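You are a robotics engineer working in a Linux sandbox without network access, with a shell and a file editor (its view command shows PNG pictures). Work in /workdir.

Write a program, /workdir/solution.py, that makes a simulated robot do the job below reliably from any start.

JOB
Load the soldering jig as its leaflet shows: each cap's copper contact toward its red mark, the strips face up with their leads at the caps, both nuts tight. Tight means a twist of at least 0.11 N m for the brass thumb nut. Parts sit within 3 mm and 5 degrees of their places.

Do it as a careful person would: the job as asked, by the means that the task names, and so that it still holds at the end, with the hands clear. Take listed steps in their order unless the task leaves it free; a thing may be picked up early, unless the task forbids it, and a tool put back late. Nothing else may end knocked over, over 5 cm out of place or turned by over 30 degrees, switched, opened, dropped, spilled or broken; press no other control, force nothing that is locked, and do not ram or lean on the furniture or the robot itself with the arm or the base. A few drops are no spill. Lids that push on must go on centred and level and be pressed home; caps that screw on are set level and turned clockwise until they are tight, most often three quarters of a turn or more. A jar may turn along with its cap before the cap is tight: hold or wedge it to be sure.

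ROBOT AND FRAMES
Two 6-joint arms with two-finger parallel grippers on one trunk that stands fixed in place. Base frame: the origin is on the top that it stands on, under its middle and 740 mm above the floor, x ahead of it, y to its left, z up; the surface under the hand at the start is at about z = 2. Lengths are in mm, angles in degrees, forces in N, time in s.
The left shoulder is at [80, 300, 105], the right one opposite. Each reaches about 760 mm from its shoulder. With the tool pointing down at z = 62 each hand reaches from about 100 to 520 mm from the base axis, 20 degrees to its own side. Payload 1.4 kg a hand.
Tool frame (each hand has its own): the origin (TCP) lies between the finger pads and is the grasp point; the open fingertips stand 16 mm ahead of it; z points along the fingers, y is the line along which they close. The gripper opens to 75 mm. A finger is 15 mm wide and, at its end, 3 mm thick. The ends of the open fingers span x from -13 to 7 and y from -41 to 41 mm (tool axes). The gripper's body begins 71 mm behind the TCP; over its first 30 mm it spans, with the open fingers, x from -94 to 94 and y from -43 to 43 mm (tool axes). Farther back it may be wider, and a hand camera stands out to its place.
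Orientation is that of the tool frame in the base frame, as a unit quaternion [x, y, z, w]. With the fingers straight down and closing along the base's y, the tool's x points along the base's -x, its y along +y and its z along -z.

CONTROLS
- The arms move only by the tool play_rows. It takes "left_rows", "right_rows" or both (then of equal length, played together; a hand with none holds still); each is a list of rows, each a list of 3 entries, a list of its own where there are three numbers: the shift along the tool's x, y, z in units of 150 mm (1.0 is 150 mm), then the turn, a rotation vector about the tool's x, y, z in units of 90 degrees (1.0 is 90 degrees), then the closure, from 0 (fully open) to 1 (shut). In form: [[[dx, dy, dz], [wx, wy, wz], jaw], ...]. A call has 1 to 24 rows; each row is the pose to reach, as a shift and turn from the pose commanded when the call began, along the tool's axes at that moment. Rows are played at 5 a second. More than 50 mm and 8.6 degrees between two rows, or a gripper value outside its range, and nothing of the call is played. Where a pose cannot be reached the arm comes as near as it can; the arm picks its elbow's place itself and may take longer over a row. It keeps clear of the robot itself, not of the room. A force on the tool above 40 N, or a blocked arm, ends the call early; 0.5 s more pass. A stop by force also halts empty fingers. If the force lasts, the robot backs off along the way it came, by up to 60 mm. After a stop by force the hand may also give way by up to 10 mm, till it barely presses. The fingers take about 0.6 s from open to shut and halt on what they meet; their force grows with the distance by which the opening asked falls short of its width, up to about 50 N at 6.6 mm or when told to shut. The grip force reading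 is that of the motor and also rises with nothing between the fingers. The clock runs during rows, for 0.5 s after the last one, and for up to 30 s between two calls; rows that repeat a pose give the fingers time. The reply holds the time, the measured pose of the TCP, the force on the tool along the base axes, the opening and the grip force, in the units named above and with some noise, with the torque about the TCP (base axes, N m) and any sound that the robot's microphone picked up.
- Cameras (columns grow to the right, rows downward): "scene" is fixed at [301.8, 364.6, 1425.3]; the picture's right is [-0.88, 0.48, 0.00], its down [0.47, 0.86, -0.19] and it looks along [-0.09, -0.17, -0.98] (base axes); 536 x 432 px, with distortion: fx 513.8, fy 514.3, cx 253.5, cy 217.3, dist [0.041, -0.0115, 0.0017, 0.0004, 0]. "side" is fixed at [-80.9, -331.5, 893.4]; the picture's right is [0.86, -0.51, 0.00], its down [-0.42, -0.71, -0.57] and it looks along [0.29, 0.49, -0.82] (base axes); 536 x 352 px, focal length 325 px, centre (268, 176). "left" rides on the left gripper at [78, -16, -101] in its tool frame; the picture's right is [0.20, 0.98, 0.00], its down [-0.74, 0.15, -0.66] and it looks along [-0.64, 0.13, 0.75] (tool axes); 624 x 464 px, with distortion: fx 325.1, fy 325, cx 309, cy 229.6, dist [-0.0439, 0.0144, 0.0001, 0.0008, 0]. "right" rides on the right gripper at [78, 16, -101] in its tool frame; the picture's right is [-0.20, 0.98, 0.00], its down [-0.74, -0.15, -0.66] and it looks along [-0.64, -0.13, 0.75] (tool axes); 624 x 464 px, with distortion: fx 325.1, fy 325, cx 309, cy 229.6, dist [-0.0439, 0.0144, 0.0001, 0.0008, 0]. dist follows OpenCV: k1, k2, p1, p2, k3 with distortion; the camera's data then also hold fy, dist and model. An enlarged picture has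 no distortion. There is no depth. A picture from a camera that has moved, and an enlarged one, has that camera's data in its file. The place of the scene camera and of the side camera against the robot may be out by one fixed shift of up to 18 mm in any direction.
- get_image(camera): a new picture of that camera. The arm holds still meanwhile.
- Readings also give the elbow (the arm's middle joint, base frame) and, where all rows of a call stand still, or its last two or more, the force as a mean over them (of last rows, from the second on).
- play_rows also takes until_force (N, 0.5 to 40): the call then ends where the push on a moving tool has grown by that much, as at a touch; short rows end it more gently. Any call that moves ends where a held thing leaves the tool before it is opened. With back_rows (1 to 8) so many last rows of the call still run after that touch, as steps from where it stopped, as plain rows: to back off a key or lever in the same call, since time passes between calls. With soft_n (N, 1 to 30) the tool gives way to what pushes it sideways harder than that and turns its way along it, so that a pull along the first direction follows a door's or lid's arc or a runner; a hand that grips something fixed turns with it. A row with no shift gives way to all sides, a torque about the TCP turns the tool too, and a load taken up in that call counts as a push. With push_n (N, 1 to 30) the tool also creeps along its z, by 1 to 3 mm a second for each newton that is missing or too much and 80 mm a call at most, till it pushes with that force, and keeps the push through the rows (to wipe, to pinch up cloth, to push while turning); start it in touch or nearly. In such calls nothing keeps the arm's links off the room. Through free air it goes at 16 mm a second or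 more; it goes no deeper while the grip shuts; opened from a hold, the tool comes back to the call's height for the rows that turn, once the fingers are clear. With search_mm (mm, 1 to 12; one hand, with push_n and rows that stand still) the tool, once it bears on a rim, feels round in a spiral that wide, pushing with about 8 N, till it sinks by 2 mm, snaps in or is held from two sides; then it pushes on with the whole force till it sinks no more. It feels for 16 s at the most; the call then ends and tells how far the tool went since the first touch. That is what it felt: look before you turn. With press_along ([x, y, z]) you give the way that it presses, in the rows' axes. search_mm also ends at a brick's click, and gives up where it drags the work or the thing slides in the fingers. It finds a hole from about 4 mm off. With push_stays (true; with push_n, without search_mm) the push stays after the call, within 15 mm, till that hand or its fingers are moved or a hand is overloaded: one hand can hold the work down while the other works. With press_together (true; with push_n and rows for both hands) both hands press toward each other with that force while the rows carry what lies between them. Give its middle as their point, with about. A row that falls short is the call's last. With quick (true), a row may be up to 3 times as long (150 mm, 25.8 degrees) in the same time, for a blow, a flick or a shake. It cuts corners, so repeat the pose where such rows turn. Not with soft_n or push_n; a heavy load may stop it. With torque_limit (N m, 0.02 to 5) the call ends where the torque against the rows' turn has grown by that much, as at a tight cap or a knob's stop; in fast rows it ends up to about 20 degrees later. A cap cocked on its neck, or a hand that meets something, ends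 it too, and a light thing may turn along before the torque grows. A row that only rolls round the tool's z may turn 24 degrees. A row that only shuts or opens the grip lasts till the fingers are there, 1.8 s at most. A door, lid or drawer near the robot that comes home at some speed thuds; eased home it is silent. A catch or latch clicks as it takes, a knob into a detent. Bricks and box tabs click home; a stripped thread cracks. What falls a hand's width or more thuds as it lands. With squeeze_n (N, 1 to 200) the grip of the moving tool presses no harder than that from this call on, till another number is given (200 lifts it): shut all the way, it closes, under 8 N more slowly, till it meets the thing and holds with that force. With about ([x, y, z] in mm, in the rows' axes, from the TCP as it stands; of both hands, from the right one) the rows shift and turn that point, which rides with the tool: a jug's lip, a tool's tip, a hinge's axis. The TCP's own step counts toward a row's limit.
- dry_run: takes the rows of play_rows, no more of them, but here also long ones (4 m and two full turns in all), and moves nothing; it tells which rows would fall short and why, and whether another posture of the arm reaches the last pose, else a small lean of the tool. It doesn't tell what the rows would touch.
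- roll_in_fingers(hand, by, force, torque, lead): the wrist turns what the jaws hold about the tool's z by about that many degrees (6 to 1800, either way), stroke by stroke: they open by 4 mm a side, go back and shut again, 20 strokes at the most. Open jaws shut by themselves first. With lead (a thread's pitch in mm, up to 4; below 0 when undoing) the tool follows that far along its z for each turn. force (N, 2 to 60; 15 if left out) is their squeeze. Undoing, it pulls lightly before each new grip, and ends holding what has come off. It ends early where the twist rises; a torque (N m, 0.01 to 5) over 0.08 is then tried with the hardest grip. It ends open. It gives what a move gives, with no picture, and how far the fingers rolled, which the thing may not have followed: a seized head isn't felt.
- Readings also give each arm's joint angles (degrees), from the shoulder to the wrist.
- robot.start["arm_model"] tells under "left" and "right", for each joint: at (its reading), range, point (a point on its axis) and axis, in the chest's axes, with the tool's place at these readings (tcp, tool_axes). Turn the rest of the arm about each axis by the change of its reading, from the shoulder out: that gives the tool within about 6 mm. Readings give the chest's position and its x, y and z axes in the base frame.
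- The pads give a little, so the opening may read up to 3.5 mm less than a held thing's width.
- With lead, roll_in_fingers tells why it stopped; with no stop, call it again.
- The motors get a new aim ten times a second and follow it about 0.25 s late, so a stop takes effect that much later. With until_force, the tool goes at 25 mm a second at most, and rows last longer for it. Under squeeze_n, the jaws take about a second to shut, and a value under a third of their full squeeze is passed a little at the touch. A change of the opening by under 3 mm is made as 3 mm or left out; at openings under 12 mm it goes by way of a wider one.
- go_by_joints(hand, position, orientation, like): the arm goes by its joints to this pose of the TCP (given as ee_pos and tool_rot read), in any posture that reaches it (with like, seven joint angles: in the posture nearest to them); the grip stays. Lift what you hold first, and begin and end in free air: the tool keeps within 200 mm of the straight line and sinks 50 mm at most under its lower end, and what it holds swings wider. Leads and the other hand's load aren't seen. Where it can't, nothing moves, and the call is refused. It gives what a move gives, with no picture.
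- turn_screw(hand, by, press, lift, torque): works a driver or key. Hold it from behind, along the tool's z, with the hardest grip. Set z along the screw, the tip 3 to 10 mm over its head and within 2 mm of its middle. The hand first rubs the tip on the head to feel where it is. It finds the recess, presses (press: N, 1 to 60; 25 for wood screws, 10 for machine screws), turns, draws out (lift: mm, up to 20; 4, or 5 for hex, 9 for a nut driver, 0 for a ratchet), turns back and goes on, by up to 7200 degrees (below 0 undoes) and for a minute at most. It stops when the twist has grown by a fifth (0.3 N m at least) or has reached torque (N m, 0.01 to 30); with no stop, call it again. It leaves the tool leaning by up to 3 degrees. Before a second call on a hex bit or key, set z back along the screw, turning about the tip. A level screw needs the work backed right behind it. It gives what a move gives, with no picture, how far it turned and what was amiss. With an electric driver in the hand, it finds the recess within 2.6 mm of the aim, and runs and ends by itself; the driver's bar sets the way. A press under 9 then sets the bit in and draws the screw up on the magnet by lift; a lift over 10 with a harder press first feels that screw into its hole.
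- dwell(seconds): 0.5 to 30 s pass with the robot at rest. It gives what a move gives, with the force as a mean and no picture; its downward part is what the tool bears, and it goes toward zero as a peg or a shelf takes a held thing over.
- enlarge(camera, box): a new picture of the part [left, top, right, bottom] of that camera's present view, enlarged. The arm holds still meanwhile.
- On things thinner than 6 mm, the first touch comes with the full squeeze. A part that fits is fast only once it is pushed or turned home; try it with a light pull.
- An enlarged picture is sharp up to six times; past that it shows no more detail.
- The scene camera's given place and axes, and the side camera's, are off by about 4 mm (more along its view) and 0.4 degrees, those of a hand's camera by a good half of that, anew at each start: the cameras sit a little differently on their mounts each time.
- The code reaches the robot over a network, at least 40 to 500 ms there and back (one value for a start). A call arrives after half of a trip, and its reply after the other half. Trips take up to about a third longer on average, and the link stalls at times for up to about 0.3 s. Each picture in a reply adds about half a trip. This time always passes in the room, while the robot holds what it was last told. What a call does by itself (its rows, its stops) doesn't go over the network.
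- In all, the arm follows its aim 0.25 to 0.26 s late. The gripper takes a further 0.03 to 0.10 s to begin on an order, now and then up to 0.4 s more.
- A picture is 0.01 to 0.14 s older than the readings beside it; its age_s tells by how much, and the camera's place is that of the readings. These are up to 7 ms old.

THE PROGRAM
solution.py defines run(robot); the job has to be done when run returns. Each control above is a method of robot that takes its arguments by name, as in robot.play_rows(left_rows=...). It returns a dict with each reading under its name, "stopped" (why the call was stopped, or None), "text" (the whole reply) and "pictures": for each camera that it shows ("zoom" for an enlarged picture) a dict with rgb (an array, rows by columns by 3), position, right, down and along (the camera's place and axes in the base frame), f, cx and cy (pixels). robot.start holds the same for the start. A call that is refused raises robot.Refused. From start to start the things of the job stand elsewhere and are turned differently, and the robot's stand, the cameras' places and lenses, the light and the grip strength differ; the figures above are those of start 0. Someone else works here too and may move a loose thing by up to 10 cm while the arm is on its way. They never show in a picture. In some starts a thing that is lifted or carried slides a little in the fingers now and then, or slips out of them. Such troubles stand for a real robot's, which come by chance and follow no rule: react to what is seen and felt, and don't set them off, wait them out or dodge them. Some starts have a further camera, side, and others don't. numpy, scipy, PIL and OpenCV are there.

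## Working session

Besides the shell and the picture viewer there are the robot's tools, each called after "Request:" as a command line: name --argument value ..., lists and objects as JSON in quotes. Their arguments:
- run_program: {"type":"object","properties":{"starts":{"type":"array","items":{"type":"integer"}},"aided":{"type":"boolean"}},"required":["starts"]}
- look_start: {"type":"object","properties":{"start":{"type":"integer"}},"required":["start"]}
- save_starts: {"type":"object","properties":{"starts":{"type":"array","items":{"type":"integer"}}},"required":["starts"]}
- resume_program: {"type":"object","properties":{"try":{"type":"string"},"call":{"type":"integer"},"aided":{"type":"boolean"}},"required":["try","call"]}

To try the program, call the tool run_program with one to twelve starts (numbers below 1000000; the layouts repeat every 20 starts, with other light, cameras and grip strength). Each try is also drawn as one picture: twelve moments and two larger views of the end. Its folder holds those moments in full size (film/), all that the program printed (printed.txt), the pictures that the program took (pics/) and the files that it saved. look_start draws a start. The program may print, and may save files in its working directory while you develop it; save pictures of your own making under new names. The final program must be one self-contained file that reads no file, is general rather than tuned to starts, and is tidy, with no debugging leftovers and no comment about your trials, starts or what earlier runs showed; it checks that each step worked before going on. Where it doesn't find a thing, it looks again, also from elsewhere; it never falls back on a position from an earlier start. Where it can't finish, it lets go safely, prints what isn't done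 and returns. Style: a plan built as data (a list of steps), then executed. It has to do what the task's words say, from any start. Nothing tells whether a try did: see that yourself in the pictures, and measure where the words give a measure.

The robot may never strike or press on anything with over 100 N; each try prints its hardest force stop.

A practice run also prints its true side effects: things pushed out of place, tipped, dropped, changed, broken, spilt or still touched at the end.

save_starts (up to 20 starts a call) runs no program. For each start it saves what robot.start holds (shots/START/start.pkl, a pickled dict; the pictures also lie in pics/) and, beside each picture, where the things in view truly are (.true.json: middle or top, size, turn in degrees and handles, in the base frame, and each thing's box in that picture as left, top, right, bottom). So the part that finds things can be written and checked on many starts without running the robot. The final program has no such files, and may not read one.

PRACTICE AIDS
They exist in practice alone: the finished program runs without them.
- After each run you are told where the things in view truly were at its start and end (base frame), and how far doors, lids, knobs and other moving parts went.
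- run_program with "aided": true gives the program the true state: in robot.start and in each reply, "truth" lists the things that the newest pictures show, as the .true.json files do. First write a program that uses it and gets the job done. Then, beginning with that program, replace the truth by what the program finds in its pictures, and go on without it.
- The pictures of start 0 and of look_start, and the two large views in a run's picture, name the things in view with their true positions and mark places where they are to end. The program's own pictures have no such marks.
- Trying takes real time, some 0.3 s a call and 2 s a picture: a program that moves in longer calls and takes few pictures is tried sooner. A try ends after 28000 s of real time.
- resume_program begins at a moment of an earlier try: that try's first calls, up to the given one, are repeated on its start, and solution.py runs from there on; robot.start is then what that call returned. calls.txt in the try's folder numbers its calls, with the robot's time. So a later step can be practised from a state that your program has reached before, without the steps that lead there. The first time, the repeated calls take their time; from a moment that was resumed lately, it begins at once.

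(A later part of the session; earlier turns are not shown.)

```bash
cd /workdir && ls -la . src dev runs | head -120 && wc -l src/* && cat build.py
```

```text
.:
total 72
drwxr-xr-x  8 agent agent  4096 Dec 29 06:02 .
drwxr-xr-x 22 root  root   4096 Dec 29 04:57 ..
-rw-r--r--  1 agent agent   528 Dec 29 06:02 build.py
drwxr-xr-x  2 agent agent  4096 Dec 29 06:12 dev
drwxr-xr-x  2 agent agent  4096 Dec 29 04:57 pics
drwxr-xr-x 21 agent agent  4096 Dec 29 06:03 runs
drwxr-xr-x 22 agent agent  4096 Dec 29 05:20 shots
-rw-r--r--  1 agent agent 36155 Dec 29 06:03 solution.py
drwxr-xr-x  2 agent agent  4096 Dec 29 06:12 src
drwxr-xr-x  3 agent agent  4096 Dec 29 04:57 start0

dev:
total 92
drwxr-xr-x 2 agent agent 4096 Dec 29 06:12 .
drwxr-xr-x 8 agent agent 4096 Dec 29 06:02 ..
-rw-r--r-- 1 agent agent 1599 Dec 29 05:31 ba.py
-rw-r--r-- 1 agent agent 4373 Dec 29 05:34 base.py
-rw-r--r-- 1 agent agent  883 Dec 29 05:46 cal0.py
-rw-r--r-- 1 agent agent  954 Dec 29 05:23 e1.py
-rw-r--r-- 1 agent agent  912 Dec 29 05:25 e2.py
-rw-r--r-- 1 agent agent 2065 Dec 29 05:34 e3.py
-rw-r--r-- 1 agent agent 1397 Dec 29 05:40 e4.py
-rw-r--r-- 1 agent agent  335 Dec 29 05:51 e5.py
-rw-r--r-- 1 agent agent 1020 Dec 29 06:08 fake.py
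-rw-r--r-- 1 agent agent 7891 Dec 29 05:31 fit0.py
-rw-r--r-- 1 agent agent 2078 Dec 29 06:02 hooks.py
-rw-r--r-- 1 agent agent 1111 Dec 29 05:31 jig0.py
-rw-r--r-- 1 agent agent  401 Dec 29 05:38 l6.py
-rw-r--r-- 1 agent agent  485 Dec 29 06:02 load.py
-rw-r--r-- 1 agent agent 1491 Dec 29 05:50 mont.py
-rw-r--r-- 1 agent agent 2195 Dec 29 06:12 plantest.py
-rw-r--r-- 1 agent agent  190 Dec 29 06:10 sub.py
-rw-r--r-- 1 agent agent 1316 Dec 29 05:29 vis0.py
-rw-r--r-- 1 agent agent  744 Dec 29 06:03 x1.py

runs:
total 84
drwxr-xr-x 21 agent agent 4096 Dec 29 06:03 .
drwxr-xr-x  8 agent agent 4096 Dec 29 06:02 ..
drwxr-xr-x  4 agent agent 4096 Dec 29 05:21 002_start11
drwxr-xr-x  4 agent agent 4096 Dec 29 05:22 003_start9
drwxr-xr-x  4 agent agent 4096 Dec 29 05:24 004_start11
drwxr-xr-x  4 agent agent 4096 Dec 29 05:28 005_start11
drwxr-xr-x  4 agent agent 4096 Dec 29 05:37 006_start11
drwxr-xr-x  4 agent agent 4096 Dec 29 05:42 007_start11
drwxr-xr-x  4 agent agent 4096 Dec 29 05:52 008_start1
drwxr-xr-x  4 agent agent 4096 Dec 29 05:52 008_start11
drwxr-xr-x  4 agent agent 4096 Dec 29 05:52 008_start5
drwxr-xr-x  4 agent agent 4096 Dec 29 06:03 009_start0
drwxr-xr-x  4 agent agent 4096 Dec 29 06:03 009_start1
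drwxr-xr-x  4 agent agent 4096 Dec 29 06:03 009_start2
drwxr-xr-x  4 agent agent 4096 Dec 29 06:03 009_start3
drwxr-xr-x  4 agent agent 4096 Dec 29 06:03 009_start4
drwxr-xr-x  4 agent agent 4096 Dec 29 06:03 009_start5
drwxr-xr-x  4 agent agent 4096 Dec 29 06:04 009_start6
drwxr-xr-x  4 agent agent 4096 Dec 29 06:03 009_start7
drwxr-xr-x  4 agent agent 4096 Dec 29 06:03 009_start8
drwxr-xr-x  4 agent agent 4096 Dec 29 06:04 009_start9

src:
total 84
drwxr-xr-x 2 agent agent  4096 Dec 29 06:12 .
drwxr-xr-x 8 agent agent  4096 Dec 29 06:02 ..
-rw-r--r-- 1 agent agent  1723 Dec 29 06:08 1_geom.py
-rw-r--r-- 1 agent agent  4742 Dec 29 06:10 2_shapes.py
-rw-r--r-- 1 agent agent 15069 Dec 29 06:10 3_vision.py
-rw-r--r-- 1 agent agent 12843 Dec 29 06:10 4_arm.py
-rw-r--r-- 1 agent agent 10943 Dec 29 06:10 5_parts.py
-rw-r--r-- 1 agent agent  6437 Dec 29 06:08 6_plan.py
-rw-r--r-- 1 agent agent  8753 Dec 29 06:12 7_skills.py
   69 src/1_geom.py
  101 src/2_shapes.py
  311 src/3_vision.py
  263 src/4_arm.py
  220 src/5_parts.py
  147 src/6_plan.py
  179 src/7_skills.py
 1290 total
"""build.py [experiment.py]  -> dev build;  build.py final -> tidy build"""
import glob,sys,re
src=''.join(open(f).read() for f in sorted(glob.glob('/workdir/src/[0-9]_*.py')))
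if sys.argv[1:]==['final']:
    src=''.join(l for l in src.splitlines(True) if not l.rstrip().endswith('#DBG')).rstrip()+'\n'
else:
    src+='\n'+open('/workdir/dev/hooks.py').read()+'\n'+''.join(open(f).read() for f in sys.argv[1:])
compile(src,'solution.py','exec'); open('/workdir/solution.py','w').write(src); print(len(src.splitlines()),'lines')
```

```bash
cd /workdir && cat src/1_geom.py src/2_shapes.py
```

```text
"""Load the soldering jig: caps, keeper plate, strips, pressure bar and nuts.

The scene camera gives the layout. Each arm calibrates itself on the jig with its own
camera, and every part is measured again before it is taken, while it is held and after
it is let go. Lengths are in mm, angles in degrees, poses are 4 x 4 matrices.
"""
import functools
import itertools
import math
from dataclasses import dataclass

import cv2
import numpy as np
from numpy.linalg import inv, norm
from scipy.optimize import least_squares
from scipy.spatial.transform import Rotation


class Trouble(Exception):
    """A step did not go as planned."""


# ---------------------------------------------------------------------------- geometry

def pose(shift=(0, 0, 0), turn=(0, 0, 0)):
    T = np.eye(4)
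    T[:3, :3] = cv2.Rodrigues(np.radians(np.asarray(turn, float)))[0]
    T[:3, 3] = shift
    return T


def flat(x=0, y=0, z=0, yaw=0):
    return pose((x, y, z), (0, 0, yaw))


def raised(T, height):
    return flat(z=height) @ T


def turn_of(T):
    return np.degrees(Rotation.from_matrix(T[:3, :3]).as_rotvec())


def yaw_of(T):
    return math.degrees(math.atan2(T[1, 0], T[0, 0]))


def tilt_of(T):
    return math.degrees(math.acos(min(1, T[2, 2])))


def levelled(T):
    return flat(*T[:3, 3], yaw_of(T))


def apply(T, points):
    return np.asarray(points, float) @ T[:3, :3].T + T[:3, 3]


def unit(v):
    return v / (norm(v, axis=-1, keepdims=True) + 1e-9)


def hand_pose(tip, yaw=0, pitch=0, lean=0):
    """Fingers down, camera toward -x before the yaw; a positive pitch lowers the camera."""
    return (flat(*tip, yaw) @ pose(turn=(0, -pitch, 0)) @ pose(turn=(lean, 0, 0))
            @ np.diag([-1., 1, -1, 1]))


# ------------------------------------------------------------------------------ shapes

COLOURS = dict(
    mat=(58, 85, 65), table=(135, 120, 115), wood=(144, 102, 61), rail=(80, 45, 34),
    red=(155, 35, 29), black=(39, 35, 34), steel=(160, 135, 132), blue=(36, 68, 135),
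    copper=(115, 62, 48), navy=(22, 44, 92), white=(195, 180, 178), led=(190, 170, 80),
    yellow=(180, 125, 32), brass=(170, 105, 42), knurl=(55, 62, 18), hole=(35, 28, 12),
    paper=(190, 180, 170))
LOG_COLOURS = {name: np.log(np.array(rgb) + 12.) for name, rgb in COLOURS.items()}


@dataclass
class Solid:
    """An upright box (half sizes) or cylinder (radius), perhaps with round holes."""
    colour: str
    centre: tuple
    half: tuple
    radius: float
    z: tuple
    holes: tuple = ()
    sharp: bool = True      # whether its outline is good for measuring


def box(colour, x, y, z, **more):
    return Solid(colour, (sum(x) / 2, sum(y) / 2), (abs(x[1] - x[0]) / 2, abs(y[1] - y[0]) / 2),
                 0, z, **more)


def disc(colour, x, y, radius, z, **more):
    return Solid(colour, (x, y), (0, 0), radius, z, **more)


def span(half, middle=0):
    return middle - half, middle + half


def footprint(solids):
    """Length and width of a model's main body."""
    return 2 * (np.array(solids[0].half) + solids[0].radius)


# The jig's origin is on the table under its middle pocket; the red marks are toward -x.
LANES = (104, 52, 0, -52, -104)
MAT_TOP, BOARD_TOP, RACK_TOP, RAIL_TOP, PIN_TOP, STUD_TOP = 2, 14, 24, 25, 32, 55.5
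PIN_Y, STUD_X, STUD_Y = 138, 54, 135
TEETH = np.reshape([124.1, *(y + s * 5.5 for y in LANES for s in (1, -1)), -124.1], (-1, 2))
JIG = [
    box("wood", (-39.8, 201.5), span(159.8), (MAT_TOP, BOARD_TOP)),
    box("rail", (-29.2, 25), span(150), (BOARD_TOP, 16.4), holes=[(0, y, 21.35) for y in LANES]),
    box("rail", (25, 63.8), span(146), (BOARD_TOP, RAIL_TOP)),
    box("rail", (164.2, 185.8), span(132), (BOARD_TOP, RAIL_TOP)),
    box("black", (28.4, 29.6), span(124.1), (RAIL_TOP, 27.7)),
    box("black", (180.4, 183.9), span(124.1), (RAIL_TOP, 27.7)),
    box("paper", (189, 199), span(100), (BOARD_TOP, 14.1), sharp=False),
    *(box("black", x, y, (RAIL_TOP, 27)) for x in ((29.6, 40), (168, 180.4)) for y in TEETH),
    *(box("red", (-37.1, -31.1), span(5, y), (BOARD_TOP, 14.1)) for y in LANES),
    *(disc("steel", 0, s * PIN_Y, 2.5, (16.4, PIN_TOP), sharp=False) for s in (1, -1)),
    *(disc("steel", STUD_X, s * STUD_Y, 3, (RAIL_TOP, STUD_TOP), sharp=False) for s in (1, -1))]

# Each part has its origin in its underside and, in its seat, the axes of the jig.
CAP = [
    disc("blue", 0, 0, 20.9, (0, 1.7)),
    disc("blue", 0, 0, 19.9, (1.7, 3.5)),
    box("navy", span(6.3), span(13), (1.7, 12.25), sharp=False),
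    box("blue", span(6.3), span(13), (12.25, 12.3)),
    disc("navy", 0, 0, 17.8, (3.5, 3.55), sharp=False),
    box("copper", (-14.5, -9.6), span(6.1), (3.9, 4.2)),
    box("steel", (13.8, 14.5), (-8.2, .7), (4, 4.3)),
    *(box("copper", (s * .1, s * 3), (-s * 9.35, -s * 13.3), (12.3, 12.35)) for s in (1, -1))]
PLATE = [
    box("steel", (-36, 22), span(148), (1.45, 1.5),
        holes=[(0, y, 17.35) for y in LANES] + [(0, s * PIN_Y, 3.55) for s in (1, -1)]),
    box("black", (-34.5, -24), span(29.6), (1.5, 22))]
STRIP = [
    box("white", span(75), span(5.2), (1.55, 1.6)),
    *(disc("led", x, 0, 1.3, (2.2, 2.3)) for x in (-30, -8, 14, 36, 58)),
    box("red", (-100, -76), (-8, -5), (3, 4), sharp=False),
    box("black", (-100, -76), (5, 8), (3, 4), sharp=False)]
BAR = [
    box("yellow", span(7), span(147), (0, 14)),
    *(disc("hole", 0, s * STUD_Y, 3.6, (14, 14.05)) for s in (1, -1))]
NUT = [
    disc("knurl", 0, 0, 12.7, (0, 12.9), sharp=False),
    disc("brass", 0, 0, 12.6, (12.9, 13)),
    disc("hole", 0, 0, 3.2, (13, 13.05))]
RACK = [
    box("wood", (-64, 57), span(80), (MAT_TOP, 8)),
    *(box("wood", span(4, x), span(76), (8, RACK_TOP)) for x in (-51, 45))]

# A leaflet stands like a tent; its origin is the middle of its front foot.
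LEAFLET_WIDTH, LEAFLET_DEPTH, LEAFLET_HEIGHT, LEAFLET_RIDGE = 420, 193, 265, 135
LEAFLET = [box("paper", (LEAFLET_RIDGE * i / 12 - 8, LEAFLET_DEPTH + 8), span(LEAFLET_WIDTH / 2 + 10),
               (0, LEAFLET_HEIGHT * (i + 1) / 12 + 5)) for i in range(12)]
# The robot's own feet and post, and the neighbouring work places to either side of the jig.
ROBOT = [disc("black", 0, 0, 50, (0, 900)), *(disc("black", 60, s * 300, 55, (0, 170)) for s in (1, -1))]
NEIGHBOURS = [box("black", (220, 500), (490, 900), (0, 110)),
              box("black", (-15, 500), (-500, -900), (0, 40)),
              box("black", (10, 500), (-680, -900), (0, 170)),
              box("black", (240, 500), (-490, -900), (0, 275))]
```

```bash
cd /workdir && cat src/3_vision.py
```

```text
# ------------------------------------------------------------------------------ vision

def colour_evidence(log, colour):
    """From 0 where the colour surely is not to 1 where it is; shade counts less than hue."""
    change = log - LOG_COLOURS[colour].astype(np.float32)
    light = change.mean(-1)
    return np.exp(-(((change - light[..., None]) ** 2).sum(-1) / .25 ** 2 + (light / .45) ** 2) / 2)


class Picture:
    """An image with its camera's pose; `hidden` marks the pixels that the gripper covers."""

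    def __init__(self, data):
        self.rgb = np.asarray(data["rgb"])
        self.pose = np.eye(4)
        axes = np.column_stack([data["right"], data["down"], data["along"]])
        self.pose[:3, :3] = Rotation.from_matrix(axes).as_matrix()
        self.pose[:3, 3] = data["position"]
        self.focal = np.array([data["f"], data.get("fy", data["f"])])
        self.middle = np.array([data["cx"], data["cy"]])
        self.dist = data.get("dist", np.zeros(5))
        self.size = np.array(self.rgb.shape[1::-1])
        self.hidden = np.zeros(self.rgb.shape[:2], np.uint8)
        self.log = np.log(cv2.GaussianBlur(self.rgb.astype(np.float32), (0, 0), .6) + 12)
        coarse = self.log[::4, ::4]
        red, green, blue = coarse.transpose(2, 0, 1)
        mat = coarse[(green > red + .12) & (green > blue + .03)]
        self.cast = np.float32(np.median(mat, 0) - LOG_COLOURS["mat"] if len(mat) > 100 else 0)

    @property
    def eye(self):
        return self.pose[:3, 3]

    def depth(self, points):
        return (points - self.eye) @ self.pose[:3, 2]

    def project(self, points):
        d = (points - self.eye) @ self.pose[:3, :3]
        x, y = (d[..., i] / np.maximum(d[..., 2], 1e-3) for i in (0, 1))
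        k1, k2, p1, p2, k3 = self.dist
        r = np.minimum(x * x + y * y, 2.5)
        g = 1 + r * (k1 + r * (k2 + r * k3))
        return self.middle + self.focal * np.stack(
            [x * g + 2 * p1 * x * y + p2 * (r + 2 * x * x),
             y * g + p1 * (r + 2 * y * y) + 2 * p2 * x * y], -1)

    def shows(self, points):
        uv = self.project(points)
        inside = ((uv > 3) & (uv < self.size - 4)).all(-1) & (self.depth(points) > 20)
        u, v = uv[inside].astype(int).T
        inside[inside] = self.hidden[v, u] == 0
        return inside

    def box_around(self, points):
        """A box to enlarge, in the picture's own proportions, that holds these points."""
        uv = self.project(np.asarray(points, float))
        half = self.size / 2 * np.clip((np.ptp(uv, axis=0) / self.size).max(), 1 / 6, 1)
        middle = np.clip((uv.min(0) + uv.max(0)) / 2, half, self.size - half)
        return [int(v) for v in (*(middle - half), *(middle + half))]

    def sample(self, image, uv):
        uv = uv.astype(np.float32)
        return cv2.remap(image, uv[..., 0], uv[..., 1], cv2.INTER_LINEAR,
                         borderMode=cv2.BORDER_REPLICATE)


def ray_hits(solid, eye, rays):
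    """How far along each ray the solid is met (infinity for a miss)."""
    def slab(i, low, high):
        step = np.where(abs(rays[:, i]) < 1e-9, 1e-9, rays[:, i])
        a, b = (low - eye[i]) / step, (high - eye[i]) / step
        return np.minimum(a, b), np.maximum(a, b)

    def tube(x, y, radius):
        e = eye[:2] - (x, y)
        a, b = (rays[:, :2] ** 2).sum(1) + 1e-12, rays[:, :2] @ e
        root = np.sqrt(np.maximum(b * b - a * (e @ e - radius ** 2), 0))
        return (-b - root) / a, (-b + root) / a

    spans = [slab(2, *solid.z)]
    if solid.radius:
        spans.append(tube(*solid.centre, solid.radius))
    else:
        spans += [slab(i, *span(solid.half[i], solid.centre[i])) for i in (0, 1)]
    near, far = np.max([s[0] for s in spans], 0), np.min([s[1] for s in spans], 0)
    for hole in solid.holes:
        a, b = tube(*hole)
        near = np.where((a < near) & (near < b), b, near)
    return np.where((near < far) & (near > 0), near, np.inf)


def first_hits(bodies, eye, rays):
    """Index and distance of the first solid on each ray; the last index is the ground."""
    reach = [ray_hits(solid, apply(inv(T), eye), rays @ T[:3, :3])
             for solids, T in bodies for solid in solids] + [np.full(len(rays), 1e6)]
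    return np.argmin(reach, 0), np.min(reach, 0)


def outline(solid, eye, step):
    """Points on the solid's outline as seen from the eye, with their outward normals."""
    points, normals = [], []
    if not solid.radius:
        for n in np.array([(1, 0), (0, 1), (-1, 0), (0, -1)]):
            along = n[::-1] * solid.half
            t = np.linspace(-1, 1, max(2, int(2 * norm(along) / step)) + 2)[1:-1, None]
            points.append(solid.centre + n * solid.half + t * along)
            normals.append(np.tile(n, (len(t), 1)))
    rims = [(*solid.centre, solid.radius, 1)] if solid.radius else []
    for x, y, radius, sign in rims + [(*hole, -1) for hole in solid.holes]:
        a = np.linspace(0, 2 * np.pi, max(10, int(6.3 * radius / step)), endpoint=False)
        ring = np.column_stack([np.cos(a), np.sin(a)])
        points.append((x, y) + radius * ring)
        normals.append(sign * ring)
    points, normals = np.vstack(points), np.vstack(normals)
    facing = ((eye[:2] - points) * normals).sum(1) > 0
    return np.c_[points, np.where(facing, *solid.z)], np.c_[normals, np.zeros(len(points))]


@dataclass
class Edges:
    """Edge points of a model in one picture and the changes of colour expected across them."""
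    points: np.ndarray      # in the model's frame
    uv: np.ndarray
    normals: np.ndarray     # in the picture, pointing outward
    changes: np.ndarray     # two alternatives, as the ground is mat or table


def visible_edges(picture, solids, T, others=(), pixels=4):
    eye = apply(inv(T), picture.eye)
    step = pixels * norm(eye) / picture.focal[0]
    parts = [(i, *outline(s, eye, step)) for i, s in enumerate(solids) if s.sharp]
    owner = np.concatenate([np.full(len(p), i) for i, p, _ in parts])
    points, normals = (np.vstack([part[k] for part in parts]) for k in (1, 2))
    shown = picture.shows(apply(T, points))
    owner, points, normals = owner[shown], points[shown], normals[shown]

    world, rays = apply(T, points), apply(T, points) - picture.eye
    tangents = np.cross((0, 0, 1), normals) @ T[:3, :3].T
    outward = unit(np.cross(rays, tangents))
    outward *= np.sign((outward * (normals @ T[:3, :3].T)).sum(1))[:, None]
    uv, depth = picture.project(world), picture.depth(world)
    across = unit(picture.project(world + .1 * tangents) - uv)[:, ::-1] * (1, -1)
    across *= np.sign((across * (picture.project(world + .1 * outward) - uv)).sum(1))[:, None]

    bodies = [(solids, T), *others]
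    aside = outward * (1.5 * depth / picture.focal[0])[:, None]
    index, reach = first_hits(bodies, picture.eye, np.vstack([rays - aside, rays + aside]))
    inner, outer = np.split(index, 2)
    names = [s.colour for body, _ in bodies for s in body]
    tints = np.array([[LOG_COLOURS[n] for n in names + [ground]] for ground in ("mat", "table")])
    changes = (tints[:, outer] - tints[:, inner]).transpose(1, 0, 2)
    good = ((inner == owner) & (norm(changes[:, 0], axis=1) > .1)
            & (np.split(reach, 2)[1] > 1 - 4 / depth))
    return Edges(points[good], uv[good], across[good], unit(changes[good]))


def match_edges(picture, edges, reach):
    """Offset in pixels from each edge point to the edge in the image, and whether one is there."""
    steps = np.arange(-reach - 2, reach + 2.1, .5)
    line = edges.uv[:, None] + steps[:, None] * edges.normals[:, None]
    beside = (edges.normals[:, ::-1] * (1, -1))[:, None]
    profile = sum(picture.sample(picture.log, line + k * beside) for k in (-1.5, 0, 1.5)) / 3
    change = profile[:, 6:] - profile[:, :-6]
    strength = np.einsum("nsc,nkc->nsk", change, edges.changes).max(2)
    peak = strength > .55 * (norm(change, axis=2) + .03)
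    peak[:, [0, -1]] = False
    peak[:, 1:-1] &= (strength[:, 1:-1] >= strength[:, :-2]) & (strength[:, 1:-1] > strength[:, 2:])
    score = peak * np.minimum(strength, .35 + .3 * strength) * np.exp(-.6 * (steps[3:-3] / reach) ** 2)
    rows, best = np.arange(len(score)), score.argmax(1).clip(1, score.shape[1] - 2)
    found = (score[rows, best] > 0) & (strength[rows, best] > .12)

    window = np.exp(profile[rows[:, None], best[:, None] + np.arange(-1, 8)])
    rise = window[:, -1] - window[:, 0]
    share = ((window - window[:, :1]) * rise[:, None]).sum((1, 2)) / ((rise ** 2).sum(1) + 1e-6)
    return steps[best + 3] + np.clip(2.25 - share / 2, -1, 1), found


@dataclass
class Fit:
    pose: np.ndarray
    matched: int = 0
    share: float = 0.

    def good(self, share=.5, count=25):
        return self.share >= share and self.matched >= count


def fit_edges(pictures, edges_of, start, guess, pivot, spread, reaches):
    """The pose near `guess` that lays a model's edges on those in the pictures.

    It is tied to `start` by `spread`, the likely shifts and turns in the axes of `pivot`.
    """
    spread, carried = np.asarray(spread, float), inv(pivot) @ start
    change = inv(pivot) @ guess @ inv(carried)
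    x = np.r_[change[:3, 3], turn_of(change)]

    def moved(x):
        return pivot @ pose(x[:3], x[3:]) @ carried

    for reach in reaches:
        pairs, expected = [], 0
        for picture in pictures:
            edges = edges_of(picture, moved(x))
            if len(edges.uv):
                offset, found = match_edges(picture, edges, reach)
                target = edges.uv + offset[:, None] * edges.normals
                pairs.append((picture, edges.points[found], target[found], edges.normals[found]))
                expected += len(found)
        if not pairs:
            return Fit(start)

        def misses(x):
            return np.concatenate([((p.project(apply(moved(x), X)) - target) * n).sum(1)
                                   for p, X, target, n in pairs])

        for i in range(4):
            r = misses(x)
            J = np.column_stack([(misses(x + 1e-3 * e) - r) / 1e-3 for e in np.eye(6)])
            w = 1 / (1 + (r / max(.5, reach / (3 + 1.5 * i))) ** 2) ** 2
            x = x - np.linalg.solve(J.T @ (J * w[:, None]) + np.diag(spread ** -2),
                                    J.T @ (w * r) + x / spread ** 2)
    matched = int((abs(misses(x)) < 1.2).sum())
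    return Fit(moved(x), matched, matched / expected)


def slide_edges(picture, edges_of, poses, reach):
    """The best of the given poses, and the same shifted by up to `reach` px to fit the picture."""
    smooth = cv2.GaussianBlur(picture.log, (0, 0), 1.3)
    stride = 1 if reach < 16 else 2
    slopes = np.dstack([cv2.copyMakeBorder(cv2.Sobel(smooth, -1, *d) / 8, *[reach] * 4, 0)
                        for d in ((1, 0), (0, 1))])
    best, choice = -np.inf, (poses[0], poses[0])
    for T in poses:
        edges = edges_of(picture, T)
        if not len(edges.uv):
            continue
        weights = np.einsum("nd,nkc->ndck", edges.normals, edges.changes).reshape(-1, 6, 2)
        votes = sum(
            (slopes[v:v + 2 * reach + 1:stride, u:u + 2 * reach + 1:stride] @ w).max(2).clip(-.02, .06)
            for (u, v), w in zip(edges.uv.round().astype(int), weights.astype(np.float32)))
        if votes.max() > best:
            shift = np.array(np.unravel_index(votes.argmax(), votes.shape))[::-1] * stride - reach
            depth = picture.depth(apply(T, edges.points)).mean()
            best, choice = votes.max(), (T, pose(picture.pose[:3, :2] @ (shift * depth / picture.focal)) @ T)
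    return choice


def locate(pictures, solids, start, spread, others=(), search=0, turns=(0,), pivot=None,
           reaches=(5, 3, 2)):
    """Fit a model, first looking `search` mm and the given turns around `start`."""
    def edges_of(picture, T, pixels=4):
        return visible_edges(picture, solids, T, others, pixels)

    guess, pivot = start, start if pivot is None else pivot
    if search:
        first = pictures[0]
        reach = int(search * first.focal[0] / norm(first.eye - start[:3, 3])) + 2
        start, guess = slide_edges(first, lambda p, T: edges_of(p, T, 7),
                                   [pivot @ flat(yaw=a) @ inv(pivot) @ start for a in turns], reach)
    fit = fit_edges(pictures, edges_of, start, guess, pivot, spread, reaches)
    dev_fit(pictures, edges_of, fit, solids)  #DBG
    return fit


class TopView:
    """Pictures laid onto a level plane, with the mat's colour as the reference for the rest."""

    def __init__(self, pictures, frame, corners, height, cell):
        self.frame, self.cell, self.corner = frame, cell, np.array(corners)[:, 0]
        x, y = np.meshgrid(*(np.arange(*ends, cell) for ends in corners))
        points = apply(frame, np.dstack([x, y, np.full(x.shape, height)]))
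        self.log = np.zeros((*x.shape, 3), np.float32)
        self.known = np.zeros(x.shape, bool)
        for picture in pictures:
            shown = picture.shows(points) & ~self.known
            self.log[shown] = (picture.sample(picture.log, picture.project(points)) - picture.cast)[shown]
            self.known |= shown

    def evidence(self, colour):
        return colour_evidence(self.log, colour) * self.known

    def find(self, solids, colours, turns, count):
        """The best (score, pose) where the model's colours show inside and not around it."""
        radius = int((max(norm(np.abs(s.centre) + s.half) + s.radius for s in solids) + 10) / self.cell)
        axis = self.cell * np.arange(-radius, radius + 1)
        grid = np.dstack([*np.meshgrid(axis, axis), np.full((len(axis),) * 2, -1e5)])
        index, _ = first_hits([(solids, np.eye(4))], np.array([0, 0, 1e5]), grid.reshape(-1, 3))
        names = np.array([s.colour for s in solids] + [""])[index].reshape(grid.shape[:2])
        ring = cv2.getStructuringElement(cv2.MORPH_ELLIPSE, (2 * round(7 / self.cell) + 1,) * 2)
        layers = []
        for colour in colours:
            inside = (names == colour).astype(np.float32)
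            around = cv2.dilate(inside, ring) - inside
            layers.append((self.evidence(colour), inside / inside.sum() - around / around.sum()))
        best, yaws = np.full(self.known.shape, -1.), np.zeros(self.known.shape)
        for yaw in turns:
            turn = cv2.getRotationMatrix2D((radius, radius), -float(yaw), 1)
            score = np.mean([cv2.filter2D(image, -1, cv2.warpAffine(mask, turn, mask.shape), borderType=0)
                             for image, mask in layers], 0)
            yaws[score > best] = yaw
            best = np.maximum(best, score)
        found = []
        for _ in range(count):
            row, col = np.unravel_index(best.argmax(), best.shape)
            place = flat(*self.corner + self.cell * np.array([col, row]), 0, yaws[row, col])
            found.append((best[row, col], self.frame @ place))
            body = cv2.boxPoints(((float(col), float(row)), footprint(solids) / self.cell + 4, yaws[row, col]))
            cv2.fillConvexPoly(best, body.round().astype(np.int32), -1)
        return found
```

```bash
cd /workdir && cat src/4_arm.py
```

```text
# -------------------------------------------------------------------------------- arms
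# A hand's frame is the tool frame moved to the fingertips. Joints are counted as azimuth,
# shoulder, elbow, wrist pitch, wrist yaw and roll.

SIDES = dict(left=1, right=-1)
JOINT_LOW = np.array([-148, -88, 25, -88, -88, -118])
JOINT_HIGH = np.array([148, 118, 175, 88, 88, 118])
JOINT_FRICTION = np.array([.07, .22, .12, .45, .45, .45])    # how far a joint trails its aim
TIP_AHEAD, FULL_OPENING = 16, 75
LINKS = (((0, 1, 0), (20, 0, 0)), ((0, 1, 0), (0, 0, 264)), ((0, 1, 0), (245, 0, 60)),
         ((0, 0, 1), (74, 0, 0)), ((1, 0, 0), (0, 0, 0)))
WRIST_TO_HAND = pose((166.3 + TIP_AHEAD, 0, -44), (0, 90, 0))

# Cross-sections (z, x range, y range) of a finger, from its pad, and of the parts behind it.
FINGER = ((.4, (-5.8, 5.6), (0, 2.8)), (-11.5, (-16.5, 5.6), (0, 5)), (-25, (-27, 6), (0, 7.6)),
          (-66, (-45, 10), (0, 23)), (-87, (-45, 12), (0, 26)))
PALM = ((-84, (-96, 12), span(72)), (-125, (-96, 12), span(72)))
WRIST = ((-125, (-96, 12), span(45)), (-190, (-110, 10), span(45)))
FINGER_OUTLINE = np.array([(5.3, 7.2, -24.5), (5.5, 2.6, .3), (4.7, 0, 0), (-5.6, 0, 0), (-16, 0, -11.5)])


def shoulder(side):
    return np.array([60., 300 * SIDES[side], 105])


def link_frames(side, joints):
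    frames = [flat(*shoulder(side), joints[0])]
    for (axis, offset), angle in zip(LINKS, joints[1:] - (0, 90, 0, 0, 0)):
        frames.append(frames[-1] @ pose(offset, np.multiply(axis, angle)))
    return frames + [frames[-1] @ WRIST_TO_HAND]


def joints_for(side, hand):
    """Inverse kinematics; out of reach, the elbow comes out straighter than its limit."""
    wrist = hand @ inv(WRIST_TO_HAND)
    centre, along = wrist[:3, 3] - shoulder(side), wrist[:3, 0]
    azimuth = math.atan2(centre[1], centre[0])
    ahead, aside, up = along @ flat(yaw=math.degrees(azimuth))[:3, :3]
    slope = math.atan2(ahead, up) % (2 * math.pi)
    r, h = norm(centre[:2]) - 20 - 74 * math.sin(slope), centre[2] - 74 * math.cos(slope)
    upper, fore = 264, math.hypot(245, 60)
    bend = math.acos(np.clip((r * r + h * h - upper ** 2 - fore ** 2) / (2 * upper * fore), -1, 1))
    lift = math.atan2(r, h) - math.atan2(fore * math.sin(bend), upper + fore * math.cos(bend))
    elbow = bend + math.atan2(60, 245)
    joints = np.degrees([azimuth, lift, elbow, slope - lift - elbow, math.asin(np.clip(aside, -1, 1)), 0])
    unrolled = link_frames(side, joints)[-1]
    joints[5] = yaw_of(inv(unrolled) @ hand)
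    return joints


def joint_margin(joints):
    return min((joints - JOINT_LOW).min(), (JOINT_HIGH - joints).min())


def section_corners(sections):
    return np.array([[(x, y, z) for x, y in itertools.product(xs, ys)] for z, xs, ys in sections], float)


def gripper_corners(opening):
    """For either finger and for the palm, the corners of each cross-section."""
    finger = section_corners(FINGER) + (0, opening / 2, 0)
    return [finger, finger * (1, -1, 1), section_corners(PALM)]


def finger_edges(picture, T):
    """The silhouettes of the fully open fingertips."""
    parts = []
    for sign in (1, -1):
        corners = (FINGER_OUTLINE + (0, FULL_OPENING / 2, 0)) * (1, sign, 1)
        middle = picture.project(apply(T, corners.mean(0)))
        for a, b, count in zip(corners, corners[1:], (14, 3, 8, 8)):
            points = np.linspace(a, b, count + 2)[1:-1]
            uv = picture.project(apply(T, points))
            across = unit(uv[-1] - uv[0])[::-1] * (1, -1)
            parts.append((points, uv, np.tile(across * np.sign(across @ (uv[0] - middle)), (count, 1))))
    points, uv, normals = (np.vstack(column) for column in zip(*parts))
    changes = unit(np.array([LOG_COLOURS[c] - LOG_COLOURS["black"] for c in ("mat", "table")]))
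    return Edges(points, uv, normals, np.tile(changes, (len(uv), 1, 1)))


class Calibration:
    """Where a hand truly is for given joint readings, learnt from its sightings of the jig."""
    # base shift and tilt, joint offsets, joint sag under gravity, hand shift and turn
    SPREAD = np.array([12, 12, 6, .3, .3, *[2] * 6, .5, 1, 3, 3, 4, 4, 4, .4, .4, .4])
    NOISE = np.array([.7, .7, .7, .17, .17, .17])

    def __init__(self, side):
        self.side, self.values, self.sightings = side, np.zeros(len(self.SPREAD)), []
        self.local = np.eye(4)      # what the latest sighting left unexplained

    def terms(self, joints, values):
        upper, fore, hand = np.radians(np.cumsum(joints[1:4]))
        yaw = math.radians(joints[4])
        wrist_load = .22 * math.sin(hand) * math.cos(yaw)
        elbow_load = wrist_load + .55 * math.sin(fore - .2)
        loads = (elbow_load + .8 * math.sin(upper), elbow_load, wrist_load,
                 -.12 * math.cos(hand) * math.sin(yaw))
        base = pose(shoulder(self.side) + values[:3], (*values[3:5], 0)) @ pose(-shoulder(self.side))
        return base, values[5:11] + (0, *values[11:15] * loads, 0), pose(values[15:18], values[18:])

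    def predicted(self, joints, values):
        base, offsets, tool = self.terms(joints, values)
        return base @ link_frames(self.side, joints + offsets)[-1] @ tool

    def hand(self, joints):
        return self.predicted(joints, self.values) @ self.local

    def joints(self, hand):
        base, _, tool = self.terms(np.zeros(6), self.values)
        joints = true = joints_for(self.side, inv(base) @ hand @ inv(tool @ self.local))
        for _ in range(2):
            joints = true - self.terms(joints, self.values)[1]
        return joints

    def learn(self, joints, hand):
        def misses(values):
            changes = [inv(seen) @ self.predicted(q, values) for q, seen in self.sightings]
            return np.r_[np.ravel([np.r_[T[:3, 3], turn_of(T)] / self.NOISE for T in changes]),
                         values / self.SPREAD]

        if all(abs(q - joints).max() > 12 for q, _ in self.sightings):
            self.sightings.append((joints, hand))
            self.values = least_squares(misses, self.values, x_scale=self.SPREAD, max_nfev=4,
                                        loss="soft_l1", f_scale=2).x
        self.local = inv(self.predicted(joints, self.values)) @ hand


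class Arm:
    """One arm, moved and read in the world frame."""

    def __init__(self, robot, side):
        self.robot, self.side, self.calibration = robot, side, Calibration(side)
        self.jaw, self.bias, self.trail = 0., np.zeros(6), np.zeros(6)
        self.read(robot.start)
        self.aim, self.aim_known = self.reading, False
        self.mount = self.given_mount = inv(self.reading) @ Picture(robot.start["pictures"][side]).pose

    @property
    def hand(self):
        return self.calibration.hand(self.joints)

    def read(self, reply):
        tool = pose(reply[f"{self.side}_ee_pos"])
        tool[:3, :3] = Rotation.from_quat(reply[f"{self.side}_tool_rot"]).as_matrix()
        self.reading = tool @ flat(z=TIP_AHEAD)
        self.joints = joints_for(self.side, self.reading)
        self.width = reply[f"{self.side}_gripper_width"]
        self.reply = reply

    def forget_aim(self):
        """After a stop the robot counts further rows from about where the hand is."""
        self.aim, self.aim_known, self.trail = self.reading, False, np.zeros(6)

    def restore_aim(self):
        """In free air: state the aim outright, so that rows count from a known pose."""
        if not self.aim_known:
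            joints = np.clip(self.joints, JOINT_LOW + 1, JOINT_HIGH - 1)
            self.aim = link_frames(self.side, joints)[-1]
            tool = self.aim @ flat(z=-TIP_AHEAD)
            self.read(self.robot.go_by_joints(
                hand=self.side, position=tool[:3, 3].tolist(), like=self.reply[f"{self.side}_joint angles"],
                orientation=Rotation.from_matrix(tool[:3, :3]).as_quat().tolist()))
            self.aim_known = True

    def play(self, aims, **options):
        """Send poses, as the robot reckons them, as rows; False if it stopped on the way."""
        back = flat(z=-TIP_AHEAD)
        for first in range(0, len(aims), 24):
            batch = aims[first:first + 24]
            changes = [inv(self.aim @ back) @ T @ back for T in batch]
            rows = [[(T[:3, 3] / 150).tolist(), (turn_of(T) / 90).tolist(), self.jaw] for T in changes]
            self.read(self.robot.play_rows(**{f"{self.side}_rows": rows}, **options))
            self.aim = batch[-1]
            if self.reply["stopped"] or any("out of reach" in key for key in self.reply):
                note("   STOPPED", self.side, self.reply["stopped"], [k for k in self.reply if "reach" in k])  #DBG
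                self.forget_aim()
                return False
        return True

    def follow(self, route, step=35, rest=2, free=True, **options):
        """Go through joint readings, leading each joint by its friction.

        In free air, what is left of the error at the end corrects the following moves.
        """
        aims, start, before = [], self.joints, self.joints
        command = joints_for(self.side, self.aim)
        for joints in route:
            self.trail = JOINT_FRICTION * np.clip((joints - before) / .05, -1, 1)
            goal = np.clip(joints + self.bias + self.trail, JOINT_LOW + .3, JOINT_HIGH - .3)
            aims += self.rows_between(command, goal, step)
            before, command = joints, goal
        if not self.play(aims + aims[-1:] * rest, **options):
            return False
        if free:
            gain = np.where(abs(before - start) > 3, .8, .4)
            self.bias = np.clip(self.bias + gain * (before - self.joints), -2.5, 2.5)
        return True

    def rows_between(self, start, goal, step):
        for count in itertools.count(1):
            aims = [link_frames(self.side, q)[-1] for q in np.linspace(start, goal, count + 1)]
            if all(norm((inv(A) @ B)[:3, 3]) < step and norm(turn_of(inv(A) @ B)) < 7.5
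                   for A, B in zip(aims, aims[1:])):
                return aims[1:]

    def line(self, hand, step=8, **options):
        """Move the fingertips straight to a pose."""
        start = self.hand
        change = inv(start) @ hand
        count = int(max(norm(change[:3, 3]) / step, norm(turn_of(change)) / 5)) + 1
        poses = [start @ pose(change[:3, 3] * t, turn_of(change) * t) for t in np.linspace(0, 1, count + 1)[1:]]
        return self.follow([self.calibration.joints(T) for T in poses], **options)

    def settle(self, hand, within=.6, arm=0, tries=5):
        """Move to a pose until the fingertips, and points `arm` mm from them, are that near."""
        for _ in range(tries):
            if not self.line(hand):
                break
            change = inv(hand) @ self.hand
            miss = norm(change[:3, 3]) + arm * math.radians(norm(turn_of(change)))
            note("      settle", self.hand[:3, 3] - hand[:3, 3], turn_of(change), level=2)  #DBG
            if miss < within:
                break

    def set_opening(self, width, squeeze=200):
        self.jaw = float(np.clip(1 - width / FULL_OPENING, 0, 1))
        self.play([self.aim] * (2 if width else 5), squeeze_n=squeeze)

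    def adopt(self, data):
        """A picture from this hand's camera, placed in the world and with the gripper masked."""
        picture = Picture(data)
        self.joints = joints_for(self.side, picture.pose @ inv(self.given_mount))
        picture.pose = self.mount
        for corners in gripper_corners(self.width):
            for near, far in zip(corners, corners[1:]):
                hull = cv2.convexHull(picture.project(np.vstack([near, far])).round().astype(np.int32))
                cv2.fillConvexPoly(picture.hidden, hull, 1)
        picture.hidden = cv2.dilate(picture.hidden, np.ones((7, 7), np.uint8))
        picture.pose = self.hand @ self.mount
        return picture

    def look(self):
        return self.adopt(self.robot.get_image(camera=self.side)["pictures"][self.side])

    def look_closer(self, picture, points):
        box = picture.box_around(points)
        return self.adopt(self.robot.enlarge(camera=self.side, box=box)["pictures"]["zoom"])

    def find_fingertips(self):
        """Correct the camera's place on the hand by where it sees the open fingers."""
        wide = self.look()
        hand = self.hand
        close = self.look_closer(wide, apply(hand, [(0, -56, -25), (0, 56, -25), (0, 0, 8)]))
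        wide.pose = close.pose = hand @ self.mount
        fit = Fit(slide_edges(wide, finger_edges, [hand], 16)[1])
        for picture in (wide, close):
            fit = fit_edges([picture], finger_edges, hand, fit.pose, hand, (3, 3, 3, .01, .01, .01), (5, 3))
        note("fingertips", self.side, (inv(hand) @ fit.pose)[:3, 3], fit.share)  #DBG
        if fit.good(.6):
            self.mount = inv(fit.pose) @ close.pose
        return fit.good(.6)
```

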